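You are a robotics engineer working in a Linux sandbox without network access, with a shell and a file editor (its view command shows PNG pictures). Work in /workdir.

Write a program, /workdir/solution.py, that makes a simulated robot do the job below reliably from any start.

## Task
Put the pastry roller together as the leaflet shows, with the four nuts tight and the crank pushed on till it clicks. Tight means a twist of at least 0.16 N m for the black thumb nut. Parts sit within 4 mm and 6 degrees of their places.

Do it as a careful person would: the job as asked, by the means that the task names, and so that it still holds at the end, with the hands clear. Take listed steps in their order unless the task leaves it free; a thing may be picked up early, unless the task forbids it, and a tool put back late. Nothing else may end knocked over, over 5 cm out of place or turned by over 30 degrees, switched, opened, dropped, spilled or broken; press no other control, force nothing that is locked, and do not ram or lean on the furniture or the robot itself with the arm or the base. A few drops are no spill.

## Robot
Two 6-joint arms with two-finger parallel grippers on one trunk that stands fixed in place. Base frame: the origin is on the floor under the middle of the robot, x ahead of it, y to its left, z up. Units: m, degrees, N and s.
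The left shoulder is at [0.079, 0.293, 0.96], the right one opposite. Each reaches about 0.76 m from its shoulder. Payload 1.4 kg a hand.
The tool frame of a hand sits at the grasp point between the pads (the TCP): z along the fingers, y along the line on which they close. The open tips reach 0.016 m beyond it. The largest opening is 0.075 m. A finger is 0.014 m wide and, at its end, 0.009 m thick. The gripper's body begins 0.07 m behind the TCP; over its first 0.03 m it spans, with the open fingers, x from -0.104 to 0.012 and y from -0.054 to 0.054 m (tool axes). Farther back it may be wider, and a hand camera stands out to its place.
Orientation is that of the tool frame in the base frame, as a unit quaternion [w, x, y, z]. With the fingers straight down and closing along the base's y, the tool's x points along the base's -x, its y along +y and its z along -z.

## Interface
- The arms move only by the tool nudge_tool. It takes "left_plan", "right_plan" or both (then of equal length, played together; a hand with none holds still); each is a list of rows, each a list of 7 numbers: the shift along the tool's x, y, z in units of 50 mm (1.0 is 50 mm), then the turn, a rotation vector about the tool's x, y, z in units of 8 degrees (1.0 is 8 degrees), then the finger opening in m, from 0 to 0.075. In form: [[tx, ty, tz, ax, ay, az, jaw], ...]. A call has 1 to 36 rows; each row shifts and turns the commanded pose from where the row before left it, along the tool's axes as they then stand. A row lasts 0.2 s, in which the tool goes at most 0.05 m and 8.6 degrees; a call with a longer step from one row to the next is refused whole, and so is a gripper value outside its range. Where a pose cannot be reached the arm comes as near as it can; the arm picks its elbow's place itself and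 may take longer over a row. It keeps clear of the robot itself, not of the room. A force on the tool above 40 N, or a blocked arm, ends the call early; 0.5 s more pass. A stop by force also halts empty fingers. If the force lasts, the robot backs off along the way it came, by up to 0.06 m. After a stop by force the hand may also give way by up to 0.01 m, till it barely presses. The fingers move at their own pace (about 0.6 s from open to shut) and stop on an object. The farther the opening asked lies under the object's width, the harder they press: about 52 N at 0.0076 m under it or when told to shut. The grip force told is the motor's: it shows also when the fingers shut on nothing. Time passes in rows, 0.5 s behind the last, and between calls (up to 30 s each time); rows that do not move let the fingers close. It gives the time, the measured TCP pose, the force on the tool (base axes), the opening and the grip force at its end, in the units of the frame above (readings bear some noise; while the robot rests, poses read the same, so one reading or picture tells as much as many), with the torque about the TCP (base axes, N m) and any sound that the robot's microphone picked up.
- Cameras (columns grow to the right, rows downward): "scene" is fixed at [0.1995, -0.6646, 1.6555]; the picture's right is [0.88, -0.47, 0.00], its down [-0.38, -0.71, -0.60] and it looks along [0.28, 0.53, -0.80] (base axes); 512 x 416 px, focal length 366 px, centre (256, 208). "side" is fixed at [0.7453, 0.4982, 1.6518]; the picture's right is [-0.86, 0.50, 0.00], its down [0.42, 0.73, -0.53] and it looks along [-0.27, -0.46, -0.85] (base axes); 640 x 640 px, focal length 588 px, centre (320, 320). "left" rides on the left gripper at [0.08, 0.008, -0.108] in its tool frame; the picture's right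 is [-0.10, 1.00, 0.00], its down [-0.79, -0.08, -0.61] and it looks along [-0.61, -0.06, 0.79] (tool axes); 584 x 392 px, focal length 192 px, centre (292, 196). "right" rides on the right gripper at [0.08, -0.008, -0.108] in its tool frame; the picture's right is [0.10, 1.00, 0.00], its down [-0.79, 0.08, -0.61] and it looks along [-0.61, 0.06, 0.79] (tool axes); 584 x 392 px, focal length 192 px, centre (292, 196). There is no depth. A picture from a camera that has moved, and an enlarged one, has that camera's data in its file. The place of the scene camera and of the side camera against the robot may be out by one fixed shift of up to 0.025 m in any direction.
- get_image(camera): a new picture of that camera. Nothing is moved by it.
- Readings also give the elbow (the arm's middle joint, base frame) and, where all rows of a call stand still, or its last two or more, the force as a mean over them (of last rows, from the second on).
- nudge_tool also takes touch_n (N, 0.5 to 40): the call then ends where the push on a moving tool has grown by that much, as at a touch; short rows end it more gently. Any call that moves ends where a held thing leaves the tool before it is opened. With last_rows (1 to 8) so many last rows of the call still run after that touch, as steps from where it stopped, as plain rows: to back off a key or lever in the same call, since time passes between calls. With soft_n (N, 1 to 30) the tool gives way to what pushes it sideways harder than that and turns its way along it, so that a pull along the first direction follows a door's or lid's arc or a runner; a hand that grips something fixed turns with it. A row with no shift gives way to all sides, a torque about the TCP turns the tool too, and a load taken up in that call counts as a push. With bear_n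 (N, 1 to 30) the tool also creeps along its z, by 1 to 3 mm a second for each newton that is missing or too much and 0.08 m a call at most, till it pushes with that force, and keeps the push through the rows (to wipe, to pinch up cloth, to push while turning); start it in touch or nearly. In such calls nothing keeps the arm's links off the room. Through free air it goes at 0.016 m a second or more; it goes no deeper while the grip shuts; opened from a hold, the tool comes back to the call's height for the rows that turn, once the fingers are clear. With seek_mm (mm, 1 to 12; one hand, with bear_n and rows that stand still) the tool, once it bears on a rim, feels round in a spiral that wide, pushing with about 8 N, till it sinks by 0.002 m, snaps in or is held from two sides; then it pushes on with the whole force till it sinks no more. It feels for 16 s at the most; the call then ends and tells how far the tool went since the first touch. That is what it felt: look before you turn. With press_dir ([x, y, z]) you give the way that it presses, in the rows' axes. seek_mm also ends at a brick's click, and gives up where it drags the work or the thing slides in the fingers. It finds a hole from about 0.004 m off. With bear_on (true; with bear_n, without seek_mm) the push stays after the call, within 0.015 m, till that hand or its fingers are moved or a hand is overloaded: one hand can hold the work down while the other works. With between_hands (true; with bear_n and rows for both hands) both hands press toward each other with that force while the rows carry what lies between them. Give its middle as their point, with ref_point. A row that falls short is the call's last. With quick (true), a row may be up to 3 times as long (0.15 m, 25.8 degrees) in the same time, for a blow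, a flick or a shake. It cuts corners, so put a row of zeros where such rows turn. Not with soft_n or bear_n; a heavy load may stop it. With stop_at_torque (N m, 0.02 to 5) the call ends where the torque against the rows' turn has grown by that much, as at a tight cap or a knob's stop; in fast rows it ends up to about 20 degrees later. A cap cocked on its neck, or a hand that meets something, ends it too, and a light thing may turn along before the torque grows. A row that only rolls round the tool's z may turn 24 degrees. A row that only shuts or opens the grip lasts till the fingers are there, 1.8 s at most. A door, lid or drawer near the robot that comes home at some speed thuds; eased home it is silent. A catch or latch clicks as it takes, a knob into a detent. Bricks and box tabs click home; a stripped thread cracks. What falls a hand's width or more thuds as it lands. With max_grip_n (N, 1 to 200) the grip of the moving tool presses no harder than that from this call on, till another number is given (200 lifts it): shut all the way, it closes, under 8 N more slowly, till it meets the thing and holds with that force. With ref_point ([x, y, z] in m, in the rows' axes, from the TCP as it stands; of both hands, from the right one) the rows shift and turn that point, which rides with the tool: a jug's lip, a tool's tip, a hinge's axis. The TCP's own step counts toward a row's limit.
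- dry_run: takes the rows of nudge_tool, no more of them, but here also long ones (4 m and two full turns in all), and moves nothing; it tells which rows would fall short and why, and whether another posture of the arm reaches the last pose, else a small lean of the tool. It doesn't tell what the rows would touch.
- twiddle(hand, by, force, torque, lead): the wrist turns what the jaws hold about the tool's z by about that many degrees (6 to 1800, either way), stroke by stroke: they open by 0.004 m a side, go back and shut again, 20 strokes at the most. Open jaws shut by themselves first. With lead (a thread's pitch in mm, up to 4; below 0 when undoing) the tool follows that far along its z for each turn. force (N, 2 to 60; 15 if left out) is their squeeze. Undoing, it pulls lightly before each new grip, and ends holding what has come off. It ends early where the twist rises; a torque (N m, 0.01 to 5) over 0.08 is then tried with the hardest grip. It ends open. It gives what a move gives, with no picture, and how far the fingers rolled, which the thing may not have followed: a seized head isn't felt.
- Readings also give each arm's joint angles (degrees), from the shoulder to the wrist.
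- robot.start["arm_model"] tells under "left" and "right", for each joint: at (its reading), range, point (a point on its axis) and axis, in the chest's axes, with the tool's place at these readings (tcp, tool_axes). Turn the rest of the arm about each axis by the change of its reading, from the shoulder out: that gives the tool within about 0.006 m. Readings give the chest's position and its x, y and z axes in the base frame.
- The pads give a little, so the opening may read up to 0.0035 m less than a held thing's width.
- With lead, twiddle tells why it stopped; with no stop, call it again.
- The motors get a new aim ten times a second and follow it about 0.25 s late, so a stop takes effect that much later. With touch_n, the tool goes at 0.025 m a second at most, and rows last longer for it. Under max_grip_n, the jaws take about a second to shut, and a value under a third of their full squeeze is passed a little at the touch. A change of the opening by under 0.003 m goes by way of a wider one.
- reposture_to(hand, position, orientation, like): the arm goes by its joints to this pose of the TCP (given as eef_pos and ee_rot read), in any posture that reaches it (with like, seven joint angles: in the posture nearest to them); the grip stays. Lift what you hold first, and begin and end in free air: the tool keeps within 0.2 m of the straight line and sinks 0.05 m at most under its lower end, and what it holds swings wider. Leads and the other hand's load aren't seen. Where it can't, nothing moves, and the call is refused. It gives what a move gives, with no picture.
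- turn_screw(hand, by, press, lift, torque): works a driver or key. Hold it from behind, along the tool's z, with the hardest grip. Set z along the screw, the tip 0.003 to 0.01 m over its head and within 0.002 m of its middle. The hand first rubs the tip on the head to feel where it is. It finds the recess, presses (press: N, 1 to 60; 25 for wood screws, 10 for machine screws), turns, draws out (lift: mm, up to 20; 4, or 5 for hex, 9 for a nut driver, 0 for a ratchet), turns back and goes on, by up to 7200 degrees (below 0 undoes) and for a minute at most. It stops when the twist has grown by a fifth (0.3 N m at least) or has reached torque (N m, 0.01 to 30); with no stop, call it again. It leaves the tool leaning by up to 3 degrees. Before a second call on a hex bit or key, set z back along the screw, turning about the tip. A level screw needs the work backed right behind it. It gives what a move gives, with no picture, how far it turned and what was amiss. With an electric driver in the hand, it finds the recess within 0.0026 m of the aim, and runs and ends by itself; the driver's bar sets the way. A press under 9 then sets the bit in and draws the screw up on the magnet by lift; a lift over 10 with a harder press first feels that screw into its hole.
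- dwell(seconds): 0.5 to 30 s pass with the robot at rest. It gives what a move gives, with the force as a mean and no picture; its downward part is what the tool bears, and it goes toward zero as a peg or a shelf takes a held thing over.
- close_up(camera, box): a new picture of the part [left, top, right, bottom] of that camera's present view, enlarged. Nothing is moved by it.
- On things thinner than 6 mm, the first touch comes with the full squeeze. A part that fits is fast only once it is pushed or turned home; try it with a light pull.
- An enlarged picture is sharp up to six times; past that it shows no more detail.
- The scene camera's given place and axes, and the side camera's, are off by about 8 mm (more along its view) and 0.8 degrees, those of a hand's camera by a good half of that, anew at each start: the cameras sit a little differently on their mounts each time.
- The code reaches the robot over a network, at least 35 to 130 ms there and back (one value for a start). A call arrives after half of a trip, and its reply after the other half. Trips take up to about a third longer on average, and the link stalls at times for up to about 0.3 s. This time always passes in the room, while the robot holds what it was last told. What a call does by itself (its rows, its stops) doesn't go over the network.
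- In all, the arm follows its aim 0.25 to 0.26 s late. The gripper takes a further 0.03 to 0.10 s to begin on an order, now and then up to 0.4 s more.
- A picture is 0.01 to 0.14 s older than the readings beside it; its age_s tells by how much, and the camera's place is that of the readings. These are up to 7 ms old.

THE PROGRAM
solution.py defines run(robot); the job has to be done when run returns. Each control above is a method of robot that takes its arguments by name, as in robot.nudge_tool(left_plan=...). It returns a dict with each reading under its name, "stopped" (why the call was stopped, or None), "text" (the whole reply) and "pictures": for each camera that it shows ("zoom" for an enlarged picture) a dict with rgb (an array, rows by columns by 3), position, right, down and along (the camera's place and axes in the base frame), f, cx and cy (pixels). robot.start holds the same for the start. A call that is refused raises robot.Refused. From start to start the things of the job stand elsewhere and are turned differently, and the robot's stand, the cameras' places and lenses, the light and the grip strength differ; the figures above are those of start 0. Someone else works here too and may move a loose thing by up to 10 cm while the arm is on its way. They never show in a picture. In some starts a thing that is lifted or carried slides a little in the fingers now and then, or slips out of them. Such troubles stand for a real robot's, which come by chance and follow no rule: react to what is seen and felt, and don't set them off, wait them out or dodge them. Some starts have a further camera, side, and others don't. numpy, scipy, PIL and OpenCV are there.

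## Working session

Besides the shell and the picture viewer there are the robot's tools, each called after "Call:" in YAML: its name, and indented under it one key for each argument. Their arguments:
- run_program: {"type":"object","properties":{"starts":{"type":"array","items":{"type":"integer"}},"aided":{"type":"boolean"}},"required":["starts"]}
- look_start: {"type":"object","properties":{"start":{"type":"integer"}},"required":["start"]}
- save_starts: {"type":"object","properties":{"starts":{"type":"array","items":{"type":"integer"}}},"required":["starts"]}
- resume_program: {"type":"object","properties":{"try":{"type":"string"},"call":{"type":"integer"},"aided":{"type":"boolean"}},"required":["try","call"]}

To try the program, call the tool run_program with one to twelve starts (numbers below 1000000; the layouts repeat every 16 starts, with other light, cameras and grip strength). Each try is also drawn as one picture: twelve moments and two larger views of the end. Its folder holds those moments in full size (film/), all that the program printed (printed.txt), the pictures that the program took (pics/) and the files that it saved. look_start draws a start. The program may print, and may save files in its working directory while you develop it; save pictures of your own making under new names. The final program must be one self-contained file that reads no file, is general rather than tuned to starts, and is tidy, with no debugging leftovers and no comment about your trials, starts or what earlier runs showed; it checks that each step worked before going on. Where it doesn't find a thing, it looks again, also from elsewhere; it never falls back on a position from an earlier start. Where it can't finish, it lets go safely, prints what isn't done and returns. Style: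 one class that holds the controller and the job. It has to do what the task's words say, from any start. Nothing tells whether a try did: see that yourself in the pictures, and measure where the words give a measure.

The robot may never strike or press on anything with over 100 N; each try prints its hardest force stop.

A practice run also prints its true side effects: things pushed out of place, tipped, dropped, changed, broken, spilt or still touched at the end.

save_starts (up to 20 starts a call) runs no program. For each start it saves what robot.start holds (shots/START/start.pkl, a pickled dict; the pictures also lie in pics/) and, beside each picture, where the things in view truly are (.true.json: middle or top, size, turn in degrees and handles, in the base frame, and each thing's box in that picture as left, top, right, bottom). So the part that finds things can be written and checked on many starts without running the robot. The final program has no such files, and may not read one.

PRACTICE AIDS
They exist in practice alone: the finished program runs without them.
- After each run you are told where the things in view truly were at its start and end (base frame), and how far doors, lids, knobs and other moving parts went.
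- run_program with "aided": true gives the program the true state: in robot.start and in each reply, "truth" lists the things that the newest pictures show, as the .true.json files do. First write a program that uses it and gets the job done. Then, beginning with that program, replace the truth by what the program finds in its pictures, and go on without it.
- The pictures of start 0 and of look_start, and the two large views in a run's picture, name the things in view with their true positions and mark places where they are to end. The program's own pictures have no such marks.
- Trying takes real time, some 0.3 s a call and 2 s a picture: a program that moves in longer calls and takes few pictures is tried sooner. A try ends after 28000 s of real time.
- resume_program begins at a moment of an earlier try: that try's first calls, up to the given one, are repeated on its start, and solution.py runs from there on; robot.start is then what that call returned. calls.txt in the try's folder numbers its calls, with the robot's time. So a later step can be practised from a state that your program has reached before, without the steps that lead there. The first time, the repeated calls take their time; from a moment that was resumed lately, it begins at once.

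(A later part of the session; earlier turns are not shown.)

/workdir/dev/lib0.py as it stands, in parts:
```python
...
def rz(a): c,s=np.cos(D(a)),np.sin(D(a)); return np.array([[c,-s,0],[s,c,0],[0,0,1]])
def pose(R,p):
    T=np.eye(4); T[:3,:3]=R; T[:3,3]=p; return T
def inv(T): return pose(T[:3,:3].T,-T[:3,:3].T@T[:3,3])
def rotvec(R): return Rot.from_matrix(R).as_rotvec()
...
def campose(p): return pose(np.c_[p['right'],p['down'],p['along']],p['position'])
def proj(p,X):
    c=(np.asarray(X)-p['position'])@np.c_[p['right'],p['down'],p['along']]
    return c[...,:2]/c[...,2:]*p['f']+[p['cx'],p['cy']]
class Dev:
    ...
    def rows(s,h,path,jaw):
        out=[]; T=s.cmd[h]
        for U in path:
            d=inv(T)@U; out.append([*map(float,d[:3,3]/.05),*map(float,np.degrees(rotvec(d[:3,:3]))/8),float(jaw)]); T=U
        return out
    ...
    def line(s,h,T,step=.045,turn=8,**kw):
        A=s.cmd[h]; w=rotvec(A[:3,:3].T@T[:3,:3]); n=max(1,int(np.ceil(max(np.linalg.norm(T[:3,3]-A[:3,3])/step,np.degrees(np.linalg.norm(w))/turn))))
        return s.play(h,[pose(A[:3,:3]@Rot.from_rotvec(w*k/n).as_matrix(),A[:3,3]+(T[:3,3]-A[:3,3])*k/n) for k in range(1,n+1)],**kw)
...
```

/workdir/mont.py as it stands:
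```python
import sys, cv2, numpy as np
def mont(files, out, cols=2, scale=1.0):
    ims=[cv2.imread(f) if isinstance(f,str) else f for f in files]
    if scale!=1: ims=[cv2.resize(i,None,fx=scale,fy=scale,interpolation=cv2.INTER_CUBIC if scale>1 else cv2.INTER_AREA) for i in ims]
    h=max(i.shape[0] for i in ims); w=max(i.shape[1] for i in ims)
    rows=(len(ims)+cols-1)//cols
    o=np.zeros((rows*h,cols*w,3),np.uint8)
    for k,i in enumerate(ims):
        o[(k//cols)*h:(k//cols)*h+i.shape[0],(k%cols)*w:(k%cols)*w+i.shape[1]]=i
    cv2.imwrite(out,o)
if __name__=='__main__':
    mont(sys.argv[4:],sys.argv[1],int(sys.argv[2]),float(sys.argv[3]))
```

View /workdir/v/a.png

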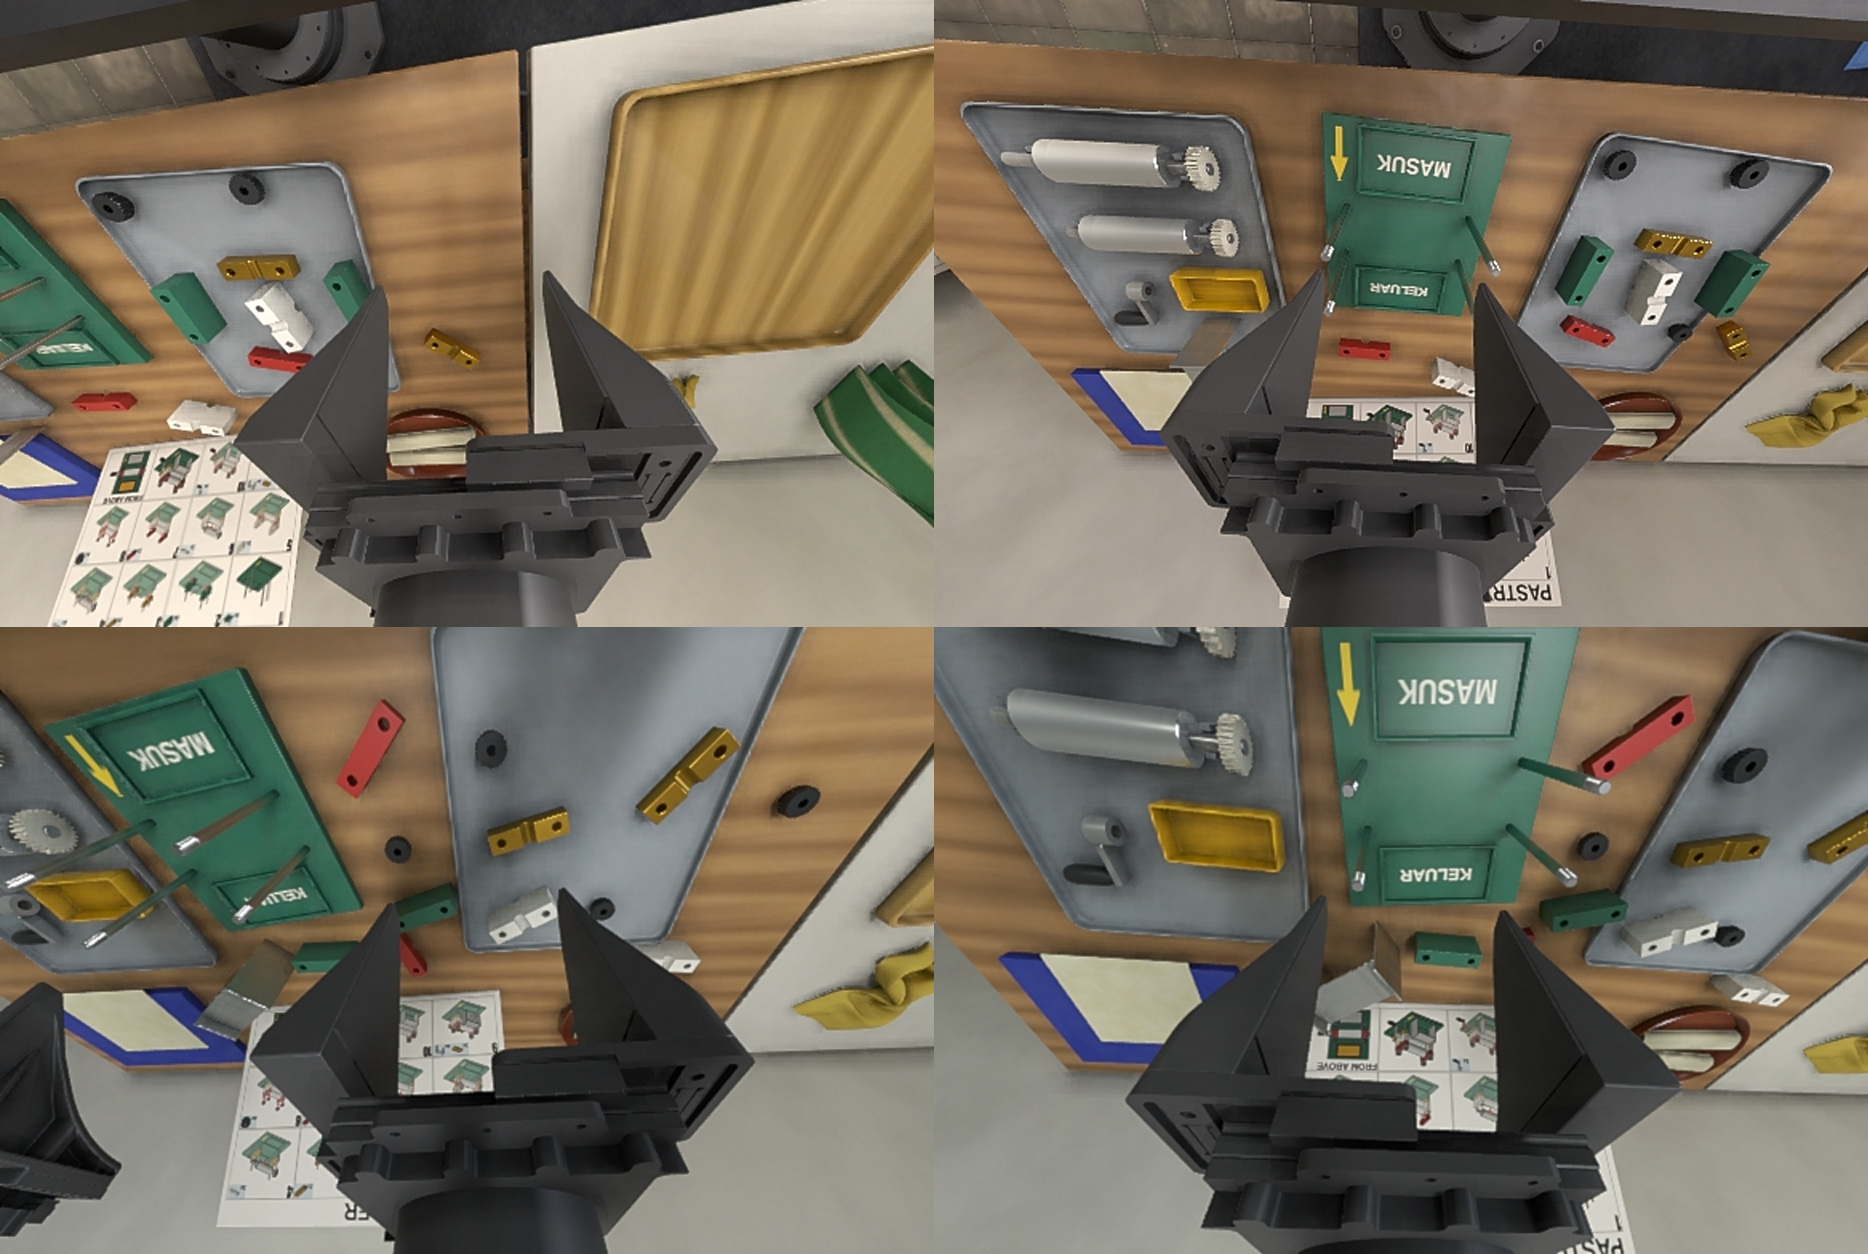

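```bash
cd /workdir; cat > dev/ov1.py <<'EOF'
import sys; sys.path[:0]=['dev','.']
from lib0 import *
from mont import mont
L=pickle.load(open('runs/004_start3/log.pkl','rb'))
B=pose(rz(-93),[.352,-.164,.74])
ims=[]
for p in [p for p in L if p['tag']=='zoom'][:9]:
    im=p['rgb'][:,:,::-1].copy()
    c=np.array([[-.095,-.115,.012],[.095,-.115,.012],[.095,.115,.012],[-.095,.115,.012]])
    u=proj(p,c@B[:3,:3].T+B[:3,3]); cv2.polylines(im,[(u*16).astype(np.int32)],True,(255,0,255),1,cv2.LINE_AA,4)
    ims.append(im)
mont(ims,'v/a.png',3,1.0)
EOF
python3 dev/ov1.py
```

```text
(no output)
```

View /workdir/v/a.png

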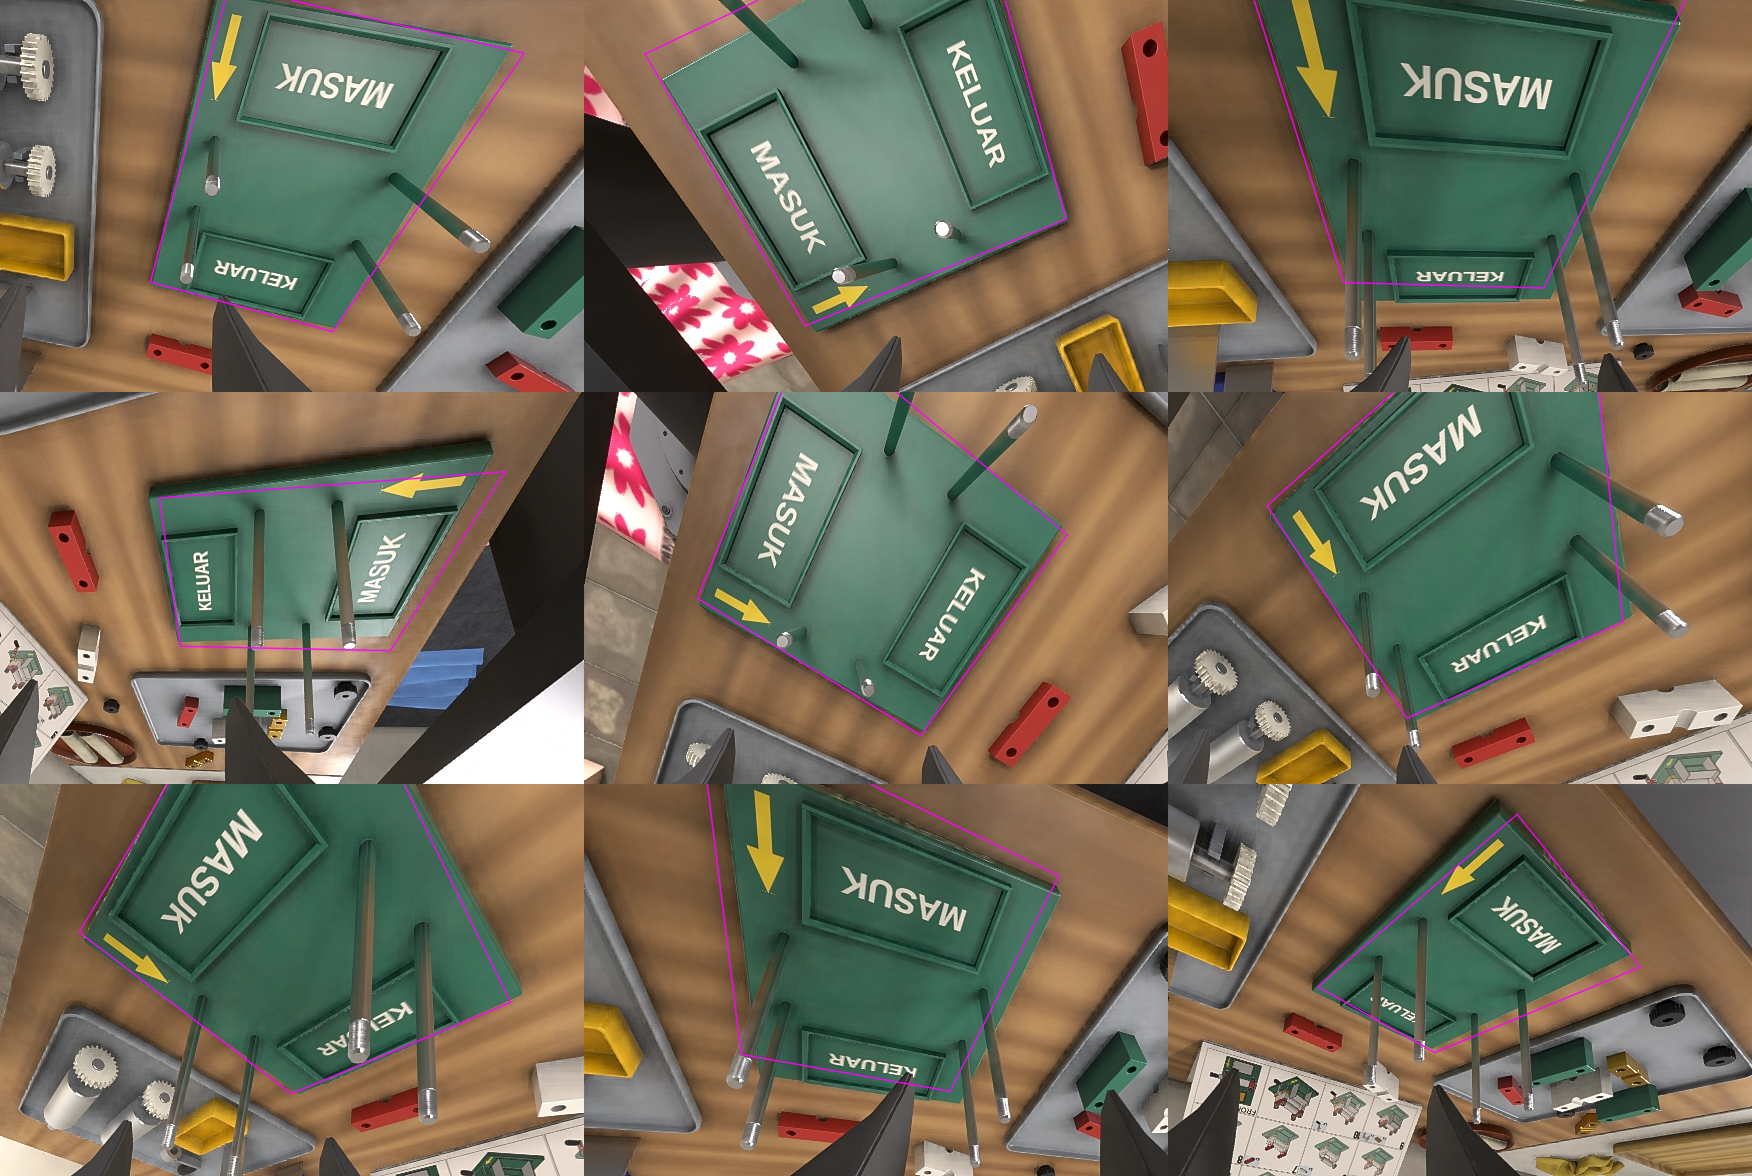

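```bash
cd /workdir; cat > dev/vis0.py <<'EOF'
from lib0 import *
from scipy.spatial import ConvexHull
UP=np.array([0,0,1.])
def unit(v): v=np.asarray(v,float); return v/(np.linalg.norm(v,axis=-1,keepdims=True)+1e-12)
def act(T,X): return np.asarray(X)@T[:3,:3].T+T[:3,3]
def twist(x): return pose(Rot.from_rotvec(x[3:]).as_matrix(),x[:3])
class Shape:
    def __init__(s,step=.003): s.rows=[]; s.solids=[]; s.step=step; s.g=0
    def edge(s,a,b,n1=UP,n2=None,r=0.,n=None):
        a,b=np.array(a,float),np.array(b,float); L=np.linalg.norm(b-a); n=n or max(1,int(round(L/s.step)))
        for k in range(n): s.rows.append([*(a+(b-a)*(k+.5)/n),*((b-a)/L),*n1,*(n1 if n2 is None else n2),r,s.g])
    def loop(s,pts,n1=UP):
        for a,b in zip(pts,pts[1:]+pts[:1]): s.edge(a,b,n1)
    def rect(s,x0,x1,y0,y1,z): s.loop([(x0,y0,z),(x1,y0,z),(x1,y1,z),(x0,y1,z)])
    def solid(s,pts):
        pts=np.array(pts,float); s.solids.append((np.unique(ConvexHull(pts).equations.round(7),axis=0),pts))
    def box(s,lo,hi,edges=True):
        c=np.array([lo,hi],float); E=np.eye(3)
        s.solid([[c[i,0],c[j,1],c[k,2]] for i in(0,1) for j in(0,1) for k in(0,1)])
        if edges:
            for ax in range(3):
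                u,v=(ax+1)%3,(ax+2)%3
                for i in(0,1):
                    for j in(0,1):
                        a=c[0].copy(); a[u]=c[i,u]; a[v]=c[j,v]; b=a.copy(); b[ax]=c[1,ax]
                        s.edge(a,b,E[u]*(2*i-1),E[v]*(2*j-1))
    def ring(s,c,ax,r,rim=False,n=16):
        ax=np.array(ax,float); u=unit(np.cross(ax,[.3,.5,.8])); v=np.cross(ax,u)
        for a in np.arange(n)*2*np.pi/n:
            d=u*np.cos(a)+v*np.sin(a); s.rows.append([*(np.array(c)+r*d),*np.cross(ax,d),*ax,*(d if rim else ax),0,s.g])
    def rod(s,a,b,r,ends=(1,1),sides=True):
        a,b=np.array(a,float),np.array(b,float); ax=unit(b-a); u=unit(np.cross(ax,[.3,.5,.8])); v=np.cross(ax,u)
        s.solid([p+r*(u*np.cos(t)+v*np.sin(t)) for p in(a,b) for t in np.arange(10)*np.pi/5])
        if sides:
            for sg in(1,-1): s.edge(a,b,np.zeros(3),r=sg*r)
        n=max(12,int(2*np.pi*r/s.step))
        if ends[0]: s.ring(a,-ax,r,True,n)
        if ends[1]: s.ring(b,ax,r,True,n)
    def done(s): s.E=np.array(s.rows); return s
def hidden(solids,eye,X,grow=-.0003):
    out=np.zeros(len(X),bool); d=X-eye
    for eq,_ in solids:
        den=d@eq[:,:3].T; num=-(eq[:,:3]@eye+eq[:,3]-grow)
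        t=num/np.where(np.abs(den)<1e-12,1e-12,den)
        out|=np.maximum(np.where(den<0,t,0).max(1),0)<np.minimum(np.where(den>=0,t,1).min(1),1)
    return out
def visible(sh,C,p,block=()):
    """C: object -> camera"""
    E=sh.E; eye=inv(C)[:3,3]; v=unit(eye-E[:,:3]); r=E[:,12]
    side=unit(np.cross(E[:,3:6],v)); dist=np.linalg.norm(np.cross(E[:,3:6],eye-E[:,:3]),axis=1); k=np.clip(np.abs(r)/dist,0,.99)
    X=E[:,:3]+side*(r*np.sqrt(1-k*k))[:,None]+np.cross(side,E[:,3:6])*(np.abs(r)*k)[:,None]
    f1=(v*E[:,6:9]).sum(1); f2=(v*E[:,9:12]).sum(1)
    ok=(r!=0)|(np.maximum(f1,f2)>.08)
    ok&=np.abs((v*E[:,3:6]).sum(1))<.97
    Xc=act(C,X); ok&=Xc[:,2]>.02; u=Xc[:,:2]/np.maximum(Xc[:,2:],.02)*p['f']+[p['cx'],p['cy']]; H,W=p['rgb'].shape[:2]
    ok&=(u[:,0]>3)&(u[:,0]<W-4)&(u[:,1]>3)&(u[:,1]<H-4)
    i=np.flatnonzero(ok); i=i[~hidden(sh.solids,eye,X[i])]
    for solids,Cb,grow in block:
        Ci=inv(Cb); i=i[~hidden(solids,Ci[:3,3],act(Ci,Xc[i]),grow)]
    return i,X[i]
def pix(p,Xc): return Xc[...,:2]/Xc[...,2:]*p['f']+[p['cx']-.5,p['cy']-.5]
def normals(p,Xc,Tc):
    t=unit(Tc[:,:2]*Xc[:,2:]-Xc[:,:2]*Tc[:,2:]); return t,np.c_[-t[:,1],t[:,0]]
def profile(p,u,t,n,K,step=1.):
    if 'img' not in p: p['img']=cv2.GaussianBlur(p['rgb'].astype(np.float32),(0,0),.7)
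    k=np.arange(-K-1,K+2)*step; acc=0
    for o in(-1.5,0,1.5):
        m=(u[:,None]+o*t[:,None]+k[None,:,None]*n[:,None]).astype(np.float32)
        acc=acc+cv2.remap(p['img'],m[...,0],m[...,1],cv2.INTER_LINEAR,borderMode=cv2.BORDER_REPLICATE)/3
    g=np.linalg.norm(acc[:,2:]-acc[:,:-2],axis=2)/(np.linalg.norm(acc.mean(1),axis=1)[:,None]+40)
    a,b,c=g[:,:-2],g[:,1:-1],g[:,2:]; pk=(b>a)&(b>=c)
    off=k[2:-2]+step*np.clip(.5*(a-c)/np.minimum(a-2*b+c,-1e-6),-.5,.5)
    w=np.where(pk,b*b/(b*b+.08**2),0)*(b>.02)
    j=np.argsort(-np.where(pk,b,0),axis=1)[:,:4]
    return np.take_along_axis(off,j,1),np.take_along_axis(w,j,1)
def fit(sh,C,p,sigmas=(6,3,1.5,.8),prior=None,block=(),sel=None,out=None):
    C0=C.copy()
    for sg in sigmas:
        i,X=visible(sh,C,p,block)
        if sel is not None: m=np.isin(sh.E[i,13],sel); i,X=i[m],X[m]
        if len(i)<10: return C,0
        Xc=act(C,X); t,n=normals(p,Xc,sh.E[i,3:6]@C[:3,:3].T); u=pix(p,Xc)
        off,w=profile(p,u,t,n,int(2.5*sg)+3); goal=(u*n).sum(1)[:,None]+off
        for it in range(5):
            Xc=act(C,X); r=goal-(pix(p,Xc)*n).sum(1)[:,None]
            e=w*np.exp(-.5*(r/sg)**2); tot=e.sum(1); W=tot/(tot+.1); rr=(e*r).sum(1)/(tot+1e-12)
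            G=p['f']/Xc[:,2:]*np.c_[n,-(n*Xc[:,:2]).sum(1)/Xc[:,2]]@C[:3,:3]; J=np.c_[G,np.cross(X,G)]
            H=J.T@(J*W[:,None])/sg**2; b=J.T@(W*rr)/sg**2
            Pm=np.diag(1/np.array([.03]*3+[.15]*3)**2) if prior is None else prior
            d=inv(C)@C0; x0=np.r_[d[:3,3],rotvec(d[:3,:3])]
            C=C@twist(np.linalg.solve(H+Pm,b+Pm@x0))
    if out is not None: out.update(i=i,X=X,n=n,goal=(pix(p,Xc)*n).sum(1)+rr,W=W,rr=rr,H=H)
    return C,float(np.minimum(tot,1).mean())
def draw(p,sh,C,block=(),scale=1,im=None,col=(255,0,255)):
    if im is None: im=cv2.resize(p['rgb'][:,:,::-1],None,fx=scale,fy=scale,interpolation=cv2.INTER_CUBIC)
    i,X=visible(sh,C,p,block)
    for u in (pix(p,act(C,X))+.5)*scale-.5: cv2.circle(im,(int(u[0]*16),int(u[1]*16)),10,col,-1,cv2.LINE_AA,4)
    return im
def rectify(p,C,x0,x1,y0,y1,z,res):
    xs,ys=np.meshgrid(np.arange(x0,x1,res),np.arange(y1,y0,-res)); u=pix(p,act(C,np.stack([xs,ys,xs*0+z],-1))).astype(np.float32)
    return cv2.remap(p['rgb'][:,:,::-1].copy(),u[...,0],u[...,1],cv2.INTER_CUBIC)
EOF
cat > dev/g1.py <<'EOF'
import sys; sys.path[:0]=['dev','.']
from vis0 import *
from mont import mont
L=pickle.load(open('runs/004_start3/log.pkl','rb'))
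B=pose(rz(-93),[.352,-.164,.74])
sh=Shape(); sh.box([-.095,-.115,0],[.095,.115,.012]); sh.done()
Z=[p for p in L if p['tag']=='zoom']; ims=[]
for k in (0,4,1,3):
    p=Z[k]; C,sc=fit(sh,inv(campose(p))@B,p,(14,8,4,2,1)); print(sc)
    im=rectify(p,C,-.1,.1,-.12,.12,.012,.0004)
    for x in range(-100,101,10): cv2.line(im,(int((x+100)/.4),0),(int((x+100)/.4),8 if x%50 else 16),(255,255,255))
    for y in range(-120,121,10): cv2.line(im,(0,int((120-y)/.4)),(8 if y%50 else 16,int((120-y)/.4)),(255,255,255))
    ims.append(im)
mont(ims,'v/a.png',4,1.0)
EOF
python3 dev/g1.py
```

```text
0.7964935041508108
0.8037521026764615
0.7527289138852148
0.49263154749525556
```

View /workdir/v/a.png

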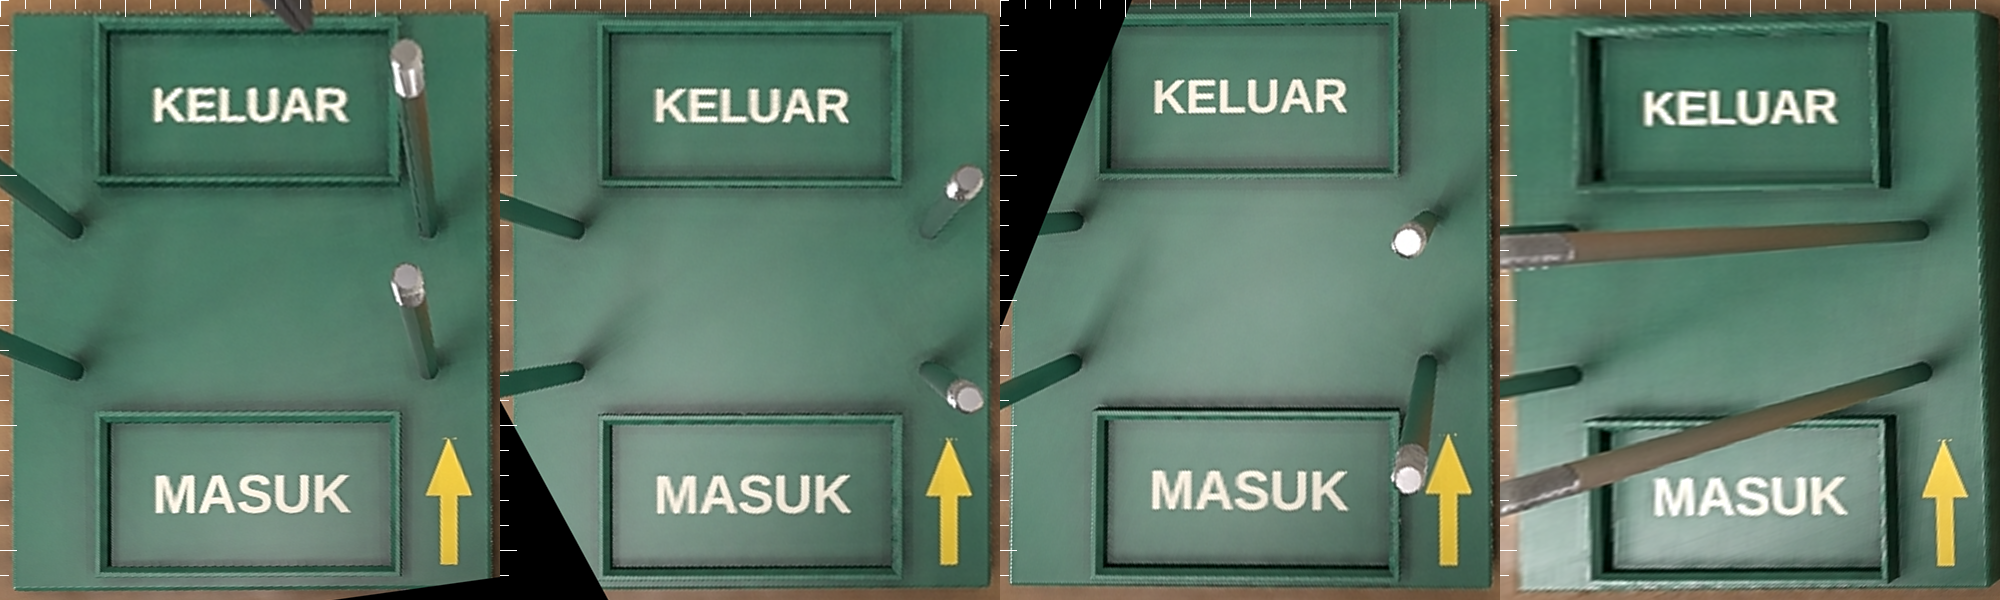

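```bash
cd /workdir; cat >> dev/vis0.py <<'EOF'
def bundle(build,par,free,views,iters=4,sig=(3,1.5,.8),verbose=True,blockf=None):
    """views: list of [p,C]; refines par[free] and the poses"""
    from scipy.optimize import least_squares
    for it in range(iters):
        counts=[]; orig=Shape.edge; origr=Shape.ring
        def rec(s,a,b,n1=UP,n2=None,r=0.,n=None):
            n=n or max(1,int(round(np.linalg.norm(np.subtract(b,a))/s.step))); counts.append(n); orig(s,a,b,n1,n2,r,n)
        def recr(s,c,ax,r,rim=False,n=16): counts.append(n); origr(s,c,ax,r,rim,n)
        Shape.edge,Shape.ring=rec,recr; sh=build(par); dE=[]
        for k in free:
            cs=iter(counts); Shape.edge=lambda s,a,b,n1=UP,n2=None,r=0.,n=None: orig(s,a,b,n1,n2,r,next(cs)); Shape.ring=lambda s,c,ax,r,rim=False,n=16: origr(s,c,ax,r,rim,next(cs))
            q=dict(par); q[k]+=.01; dE.append((build(q).E-sh.E)/.01)
        Shape.edge,Shape.ring=orig,origr
        A=np.eye(len(free))*.2; b=np.zeros(len(free)); scs=[]
        for v in views:
            p=v[0]; o={}; v[1],sc=fit(sh,v[1],p,sig,out=o,block=blockf(v) if blockf else (),prior=v[2] if len(v)>2 else None); scs.append(sc); p.pop('img',None)
            if not o: continue
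            C=v[1]; X=o['X']; Xc=act(C,X); n=o['n']; W=o['W']; i=o['i']
            G=p['f']/Xc[:,2:]*np.c_[n,-(n*Xc[:,:2]).sum(1)/Xc[:,2]]@C[:3,:3]; J=np.c_[G,np.cross(X,G)]
            side=unit(np.cross(sh.E[i,3:6],inv(C)[:3,3]-X))
            K=np.stack([(G*(d[i,:3]+side*d[i,12:13])).sum(1) for d in dE],1)
            Hi=np.linalg.inv(J.T@(J*W[:,None])+(v[2] if len(v)>2 else np.eye(6))); KJ=K.T@(J*W[:,None])
            A+=K.T@(K*W[:,None])-KJ@Hi@KJ.T; b+=K.T@(W*o['rr'])-KJ@Hi@(J.T@(W*o['rr']))
        dx=np.linalg.solve(A,b)
        for k,x in zip(free,dx): par[k]+=x*1.3
        if verbose: print(round(np.mean(scs),3),round(min(scs),2),{k:round(float(par[k]),2) for k in free})
    return build(par),scs
EOF
cat > dev/g2.py <<'EOF'
import sys; sys.path[:0]=['dev','.']
from vis0 import *
from mont import mont
def build(q):
    q={k:v/1e3 for k,v in q.items()}; t=q['t']
    s=Shape(.004); s.box([-.095,-.115,0],[.095,.115,t])
    for a in(1,-1):
        for b in(1,-1):
            x,y=a*q['sx'],b*q['sy']
            s.rod([x,y,t],[x,y,q['top']-.002],q['sr'],(0,0)); s.ring([x,y,q['top']],UP,q['tr'],n=10)
    for y0,y1 in((q['k0'],q['k1']),(-q['m1'],-q['m0'])):
        h=t+q['fh']; w=q['fw']; X=q['fx']
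        s.rect(-X,X,y0,y1,h); s.rect(-X+w,X-w,y0+w,y1-w,h)
        for lo,hi in(([-X,y0],[X,y0+w]),([-X,y1-w],[X,y1]),([-X,y0],[-X+w,y1]),([X-w,y0],[X,y1])): s.box(lo+[t],hi+[h],False)
    x=q['ax']; z=t+q['az']
    s.step=.002; s.loop([(x-q['aw'],q['a0'],z),(x+q['aw'],q['a0'],z),(x+q['aw'],q['a1'],z),(x+q['ah'],q['a1'],z),(x,q['a2'],z),(x-q['ah'],q['a1'],z),(x-q['aw'],q['a1'],z)])
    return s.done()
par=dict(t=12,sx=70,sy=28,sr=4,top=145,tr=3,k0=46,k1=113,m0=46,m1=110,fh=5,fw=3,fx=60,ax=79.5,az=0.1,aw=3.3,ah=9,a0=-106,a1=-78,a2=-56)
if __name__=='__main__':
    views=[]; s0=Shape(); s0.box([-.095,-.115,0],[.095,.115,.012]); s0.done(); sh=build(par)
    for st in (3,7):
        for p in pickle.load(open(f'runs/004_start{st}/log.pkl','rb')):
            if p['tag']!='zoom': continue
            t=[t for t in p['truth'] if 'base' in t['name']][0]; B=pose(rz(t['yaw']),t['centre'][:2]+[.74])
            C,sc=fit(s0,inv(campose(p))@B,p,(20,14,8,4)); C,sc=fit(sh,C,p,(8,5,3,2)); views.append([p,C])
    sh,scs=bundle(build,par,list(par),views,4,(3,2,1.2))
    views=[v for v,s in zip(views,scs) if s>np.median(scs)*.85]; print(len(views))
    sh,scs=bundle(build,par,list(par),views,5,(1.2,.8))
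    mont([draw(v[0],sh,v[1],scale=1.6) for v in views[2:6]],'v/a.png',2)
EOF
time python3 dev/g2.py
```

```text
0.544 0.16 {'t': 12.45, 'sx': 70.05, 'sy': 28.12, 'sr': 3.88, 'top': 144.67, 'tr': 3.02, 'k0': 46.14, 'k1': 112.88, 'm0': 46.07, 'm1': 109.73, 'fh': 4.76, 'fw': 2.67, 'fx': 59.73, 'ax': 78.94, 'az': 0.9, 'aw': 3.47, 'ah': 9.46, 'a0': -105.59, 'a1': -78.22, 'a2': -55.44}
0.569 0.15 {'t': 12.96, 'sx': 70.14, 'sy': 28.14, 'sr': 3.85, 'top': 144.39, 'tr': 3.03, 'k0': 46.25, 'k1': 112.86, 'm0': 46.14, 'm1': 109.54, 'fh': 4.47, 'fw': 2.4, 'fx': 59.49, 'ax': 78.73, 'az': 1.02, 'aw': 3.49, 'ah': 9.42, 'a0': -105.59, 'a1': -78.29, 'a2': -55.03}
0.58 0.16 {'t': 13.09, 'sx': 70.21, 'sy': 28.15, 'sr': 3.84, 'top': 143.87, 'tr': 3.06, 'k0': 46.29, 'k1': 112.9, 'm0': 46.24, 'm1': 109.4, 'fh': 4.28, 'fw': 2.19, 'fx': 59.31, 'ax': 78.61, 'az': 0.99, 'aw': 3.51, 'ah': 9.42, 'a0': -105.51, 'a1': -78.27, 'a2': -55.03}
0.59 0.16 {'t': 13.11, 'sx': 70.26, 'sy': 28.16, 'sr': 3.84, 'top': 143.56, 'tr': 3.07, 'k0': 46.35, 'k1': 112.95, 'm0': 46.32, 'm1': 109.31, 'fh': 4.16, 'fw': 2.01, 'fx': 59.19, 'ax': 78.59, 'az': 1.0, 'aw': 3.48, 'ah': 9.41, 'a0': -105.5, 'a1': -78.28, 'a2': -55.09}
25
0.655 0.6 {'t': 12.86, 'sx': 70.25, 'sy': 28.15, 'sr': 3.87, 'top': 142.93, 'tr': 3.03, 'k0': 46.36, 'k1': 113.24, 'm0': 46.28, 'm1': 109.24, 'fh': 4.04, 'fw': 2.08, 'fx': 59.1, 'ax': 78.54, 'az': 0.81, 'aw': 3.44, 'ah': 9.35, 'a0': -105.56, 'a1': -78.2, 'a2': -54.39}
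0.66 0.59 {'t': 12.92, 'sx': 70.26, 'sy': 28.15, 'sr': 3.87, 'top': 142.94, 'tr': 3.03, 'k0': 46.37, 'k1': 113.37, 'm0': 46.28, 'm1': 109.27, 'fh': 4.02, 'fw': 2.09, 'fx': 59.03, 'ax': 78.53, 'az': 0.82, 'aw': 3.45, 'ah': 9.34, 'a0': -105.52, 'a1': -78.2, 'a2': -54.38}
0.661 0.59 {'t': 12.91, 'sx': 70.26, 'sy': 28.15, 'sr': 3.87, 'top': 142.91, 'tr': 3.04, 'k0': 46.38, 'k1': 113.42, 'm0': 46.28, 'm1': 109.27, 'fh': 4.0, 'fw': 2.08, 'fx': 58.95, 'ax': 78.52, 'az': 0.81, 'aw': 3.44, 'ah': 9.34, 'a0': -105.52, 'a1': -78.18, 'a2': -54.37}
0.662 0.59 {'t': 12.92, 'sx': 70.26, 'sy': 28.15, 'sr': 3.87, 'top': 142.89, 'tr': 3.03, 'k0': 46.37, 'k1': 113.47, 'm0': 46.28, 'm1': 109.27, 'fh': 3.95, 'fw': 2.08, 'fx': 58.85, 'ax': 78.49, 'az': 0.81, 'aw': 3.44, 'ah': 9.33, 'a0': -105.53, 'a1': -78.2, 'a2': -54.39}
0.662 0.59 {'t': 12.91, 'sx': 70.26, 'sy': 28.14, 'sr': 3.87, 'top': 142.9, 'tr': 3.03, 'k0': 46.36, 'k1': 113.48, 'm0': 46.27, 'm1': 109.25, 'fh': 3.94, 'fw': 2.06, 'fx': 58.8, 'ax': 78.5, 'az': 0.81, 'aw': 3.44, 'ah': 9.33, 'a0': -105.52, 'a1': -78.19, 'a2': -54.38}
real	0m13.022s
user	0m12.922s
sys	0m0.184s
```

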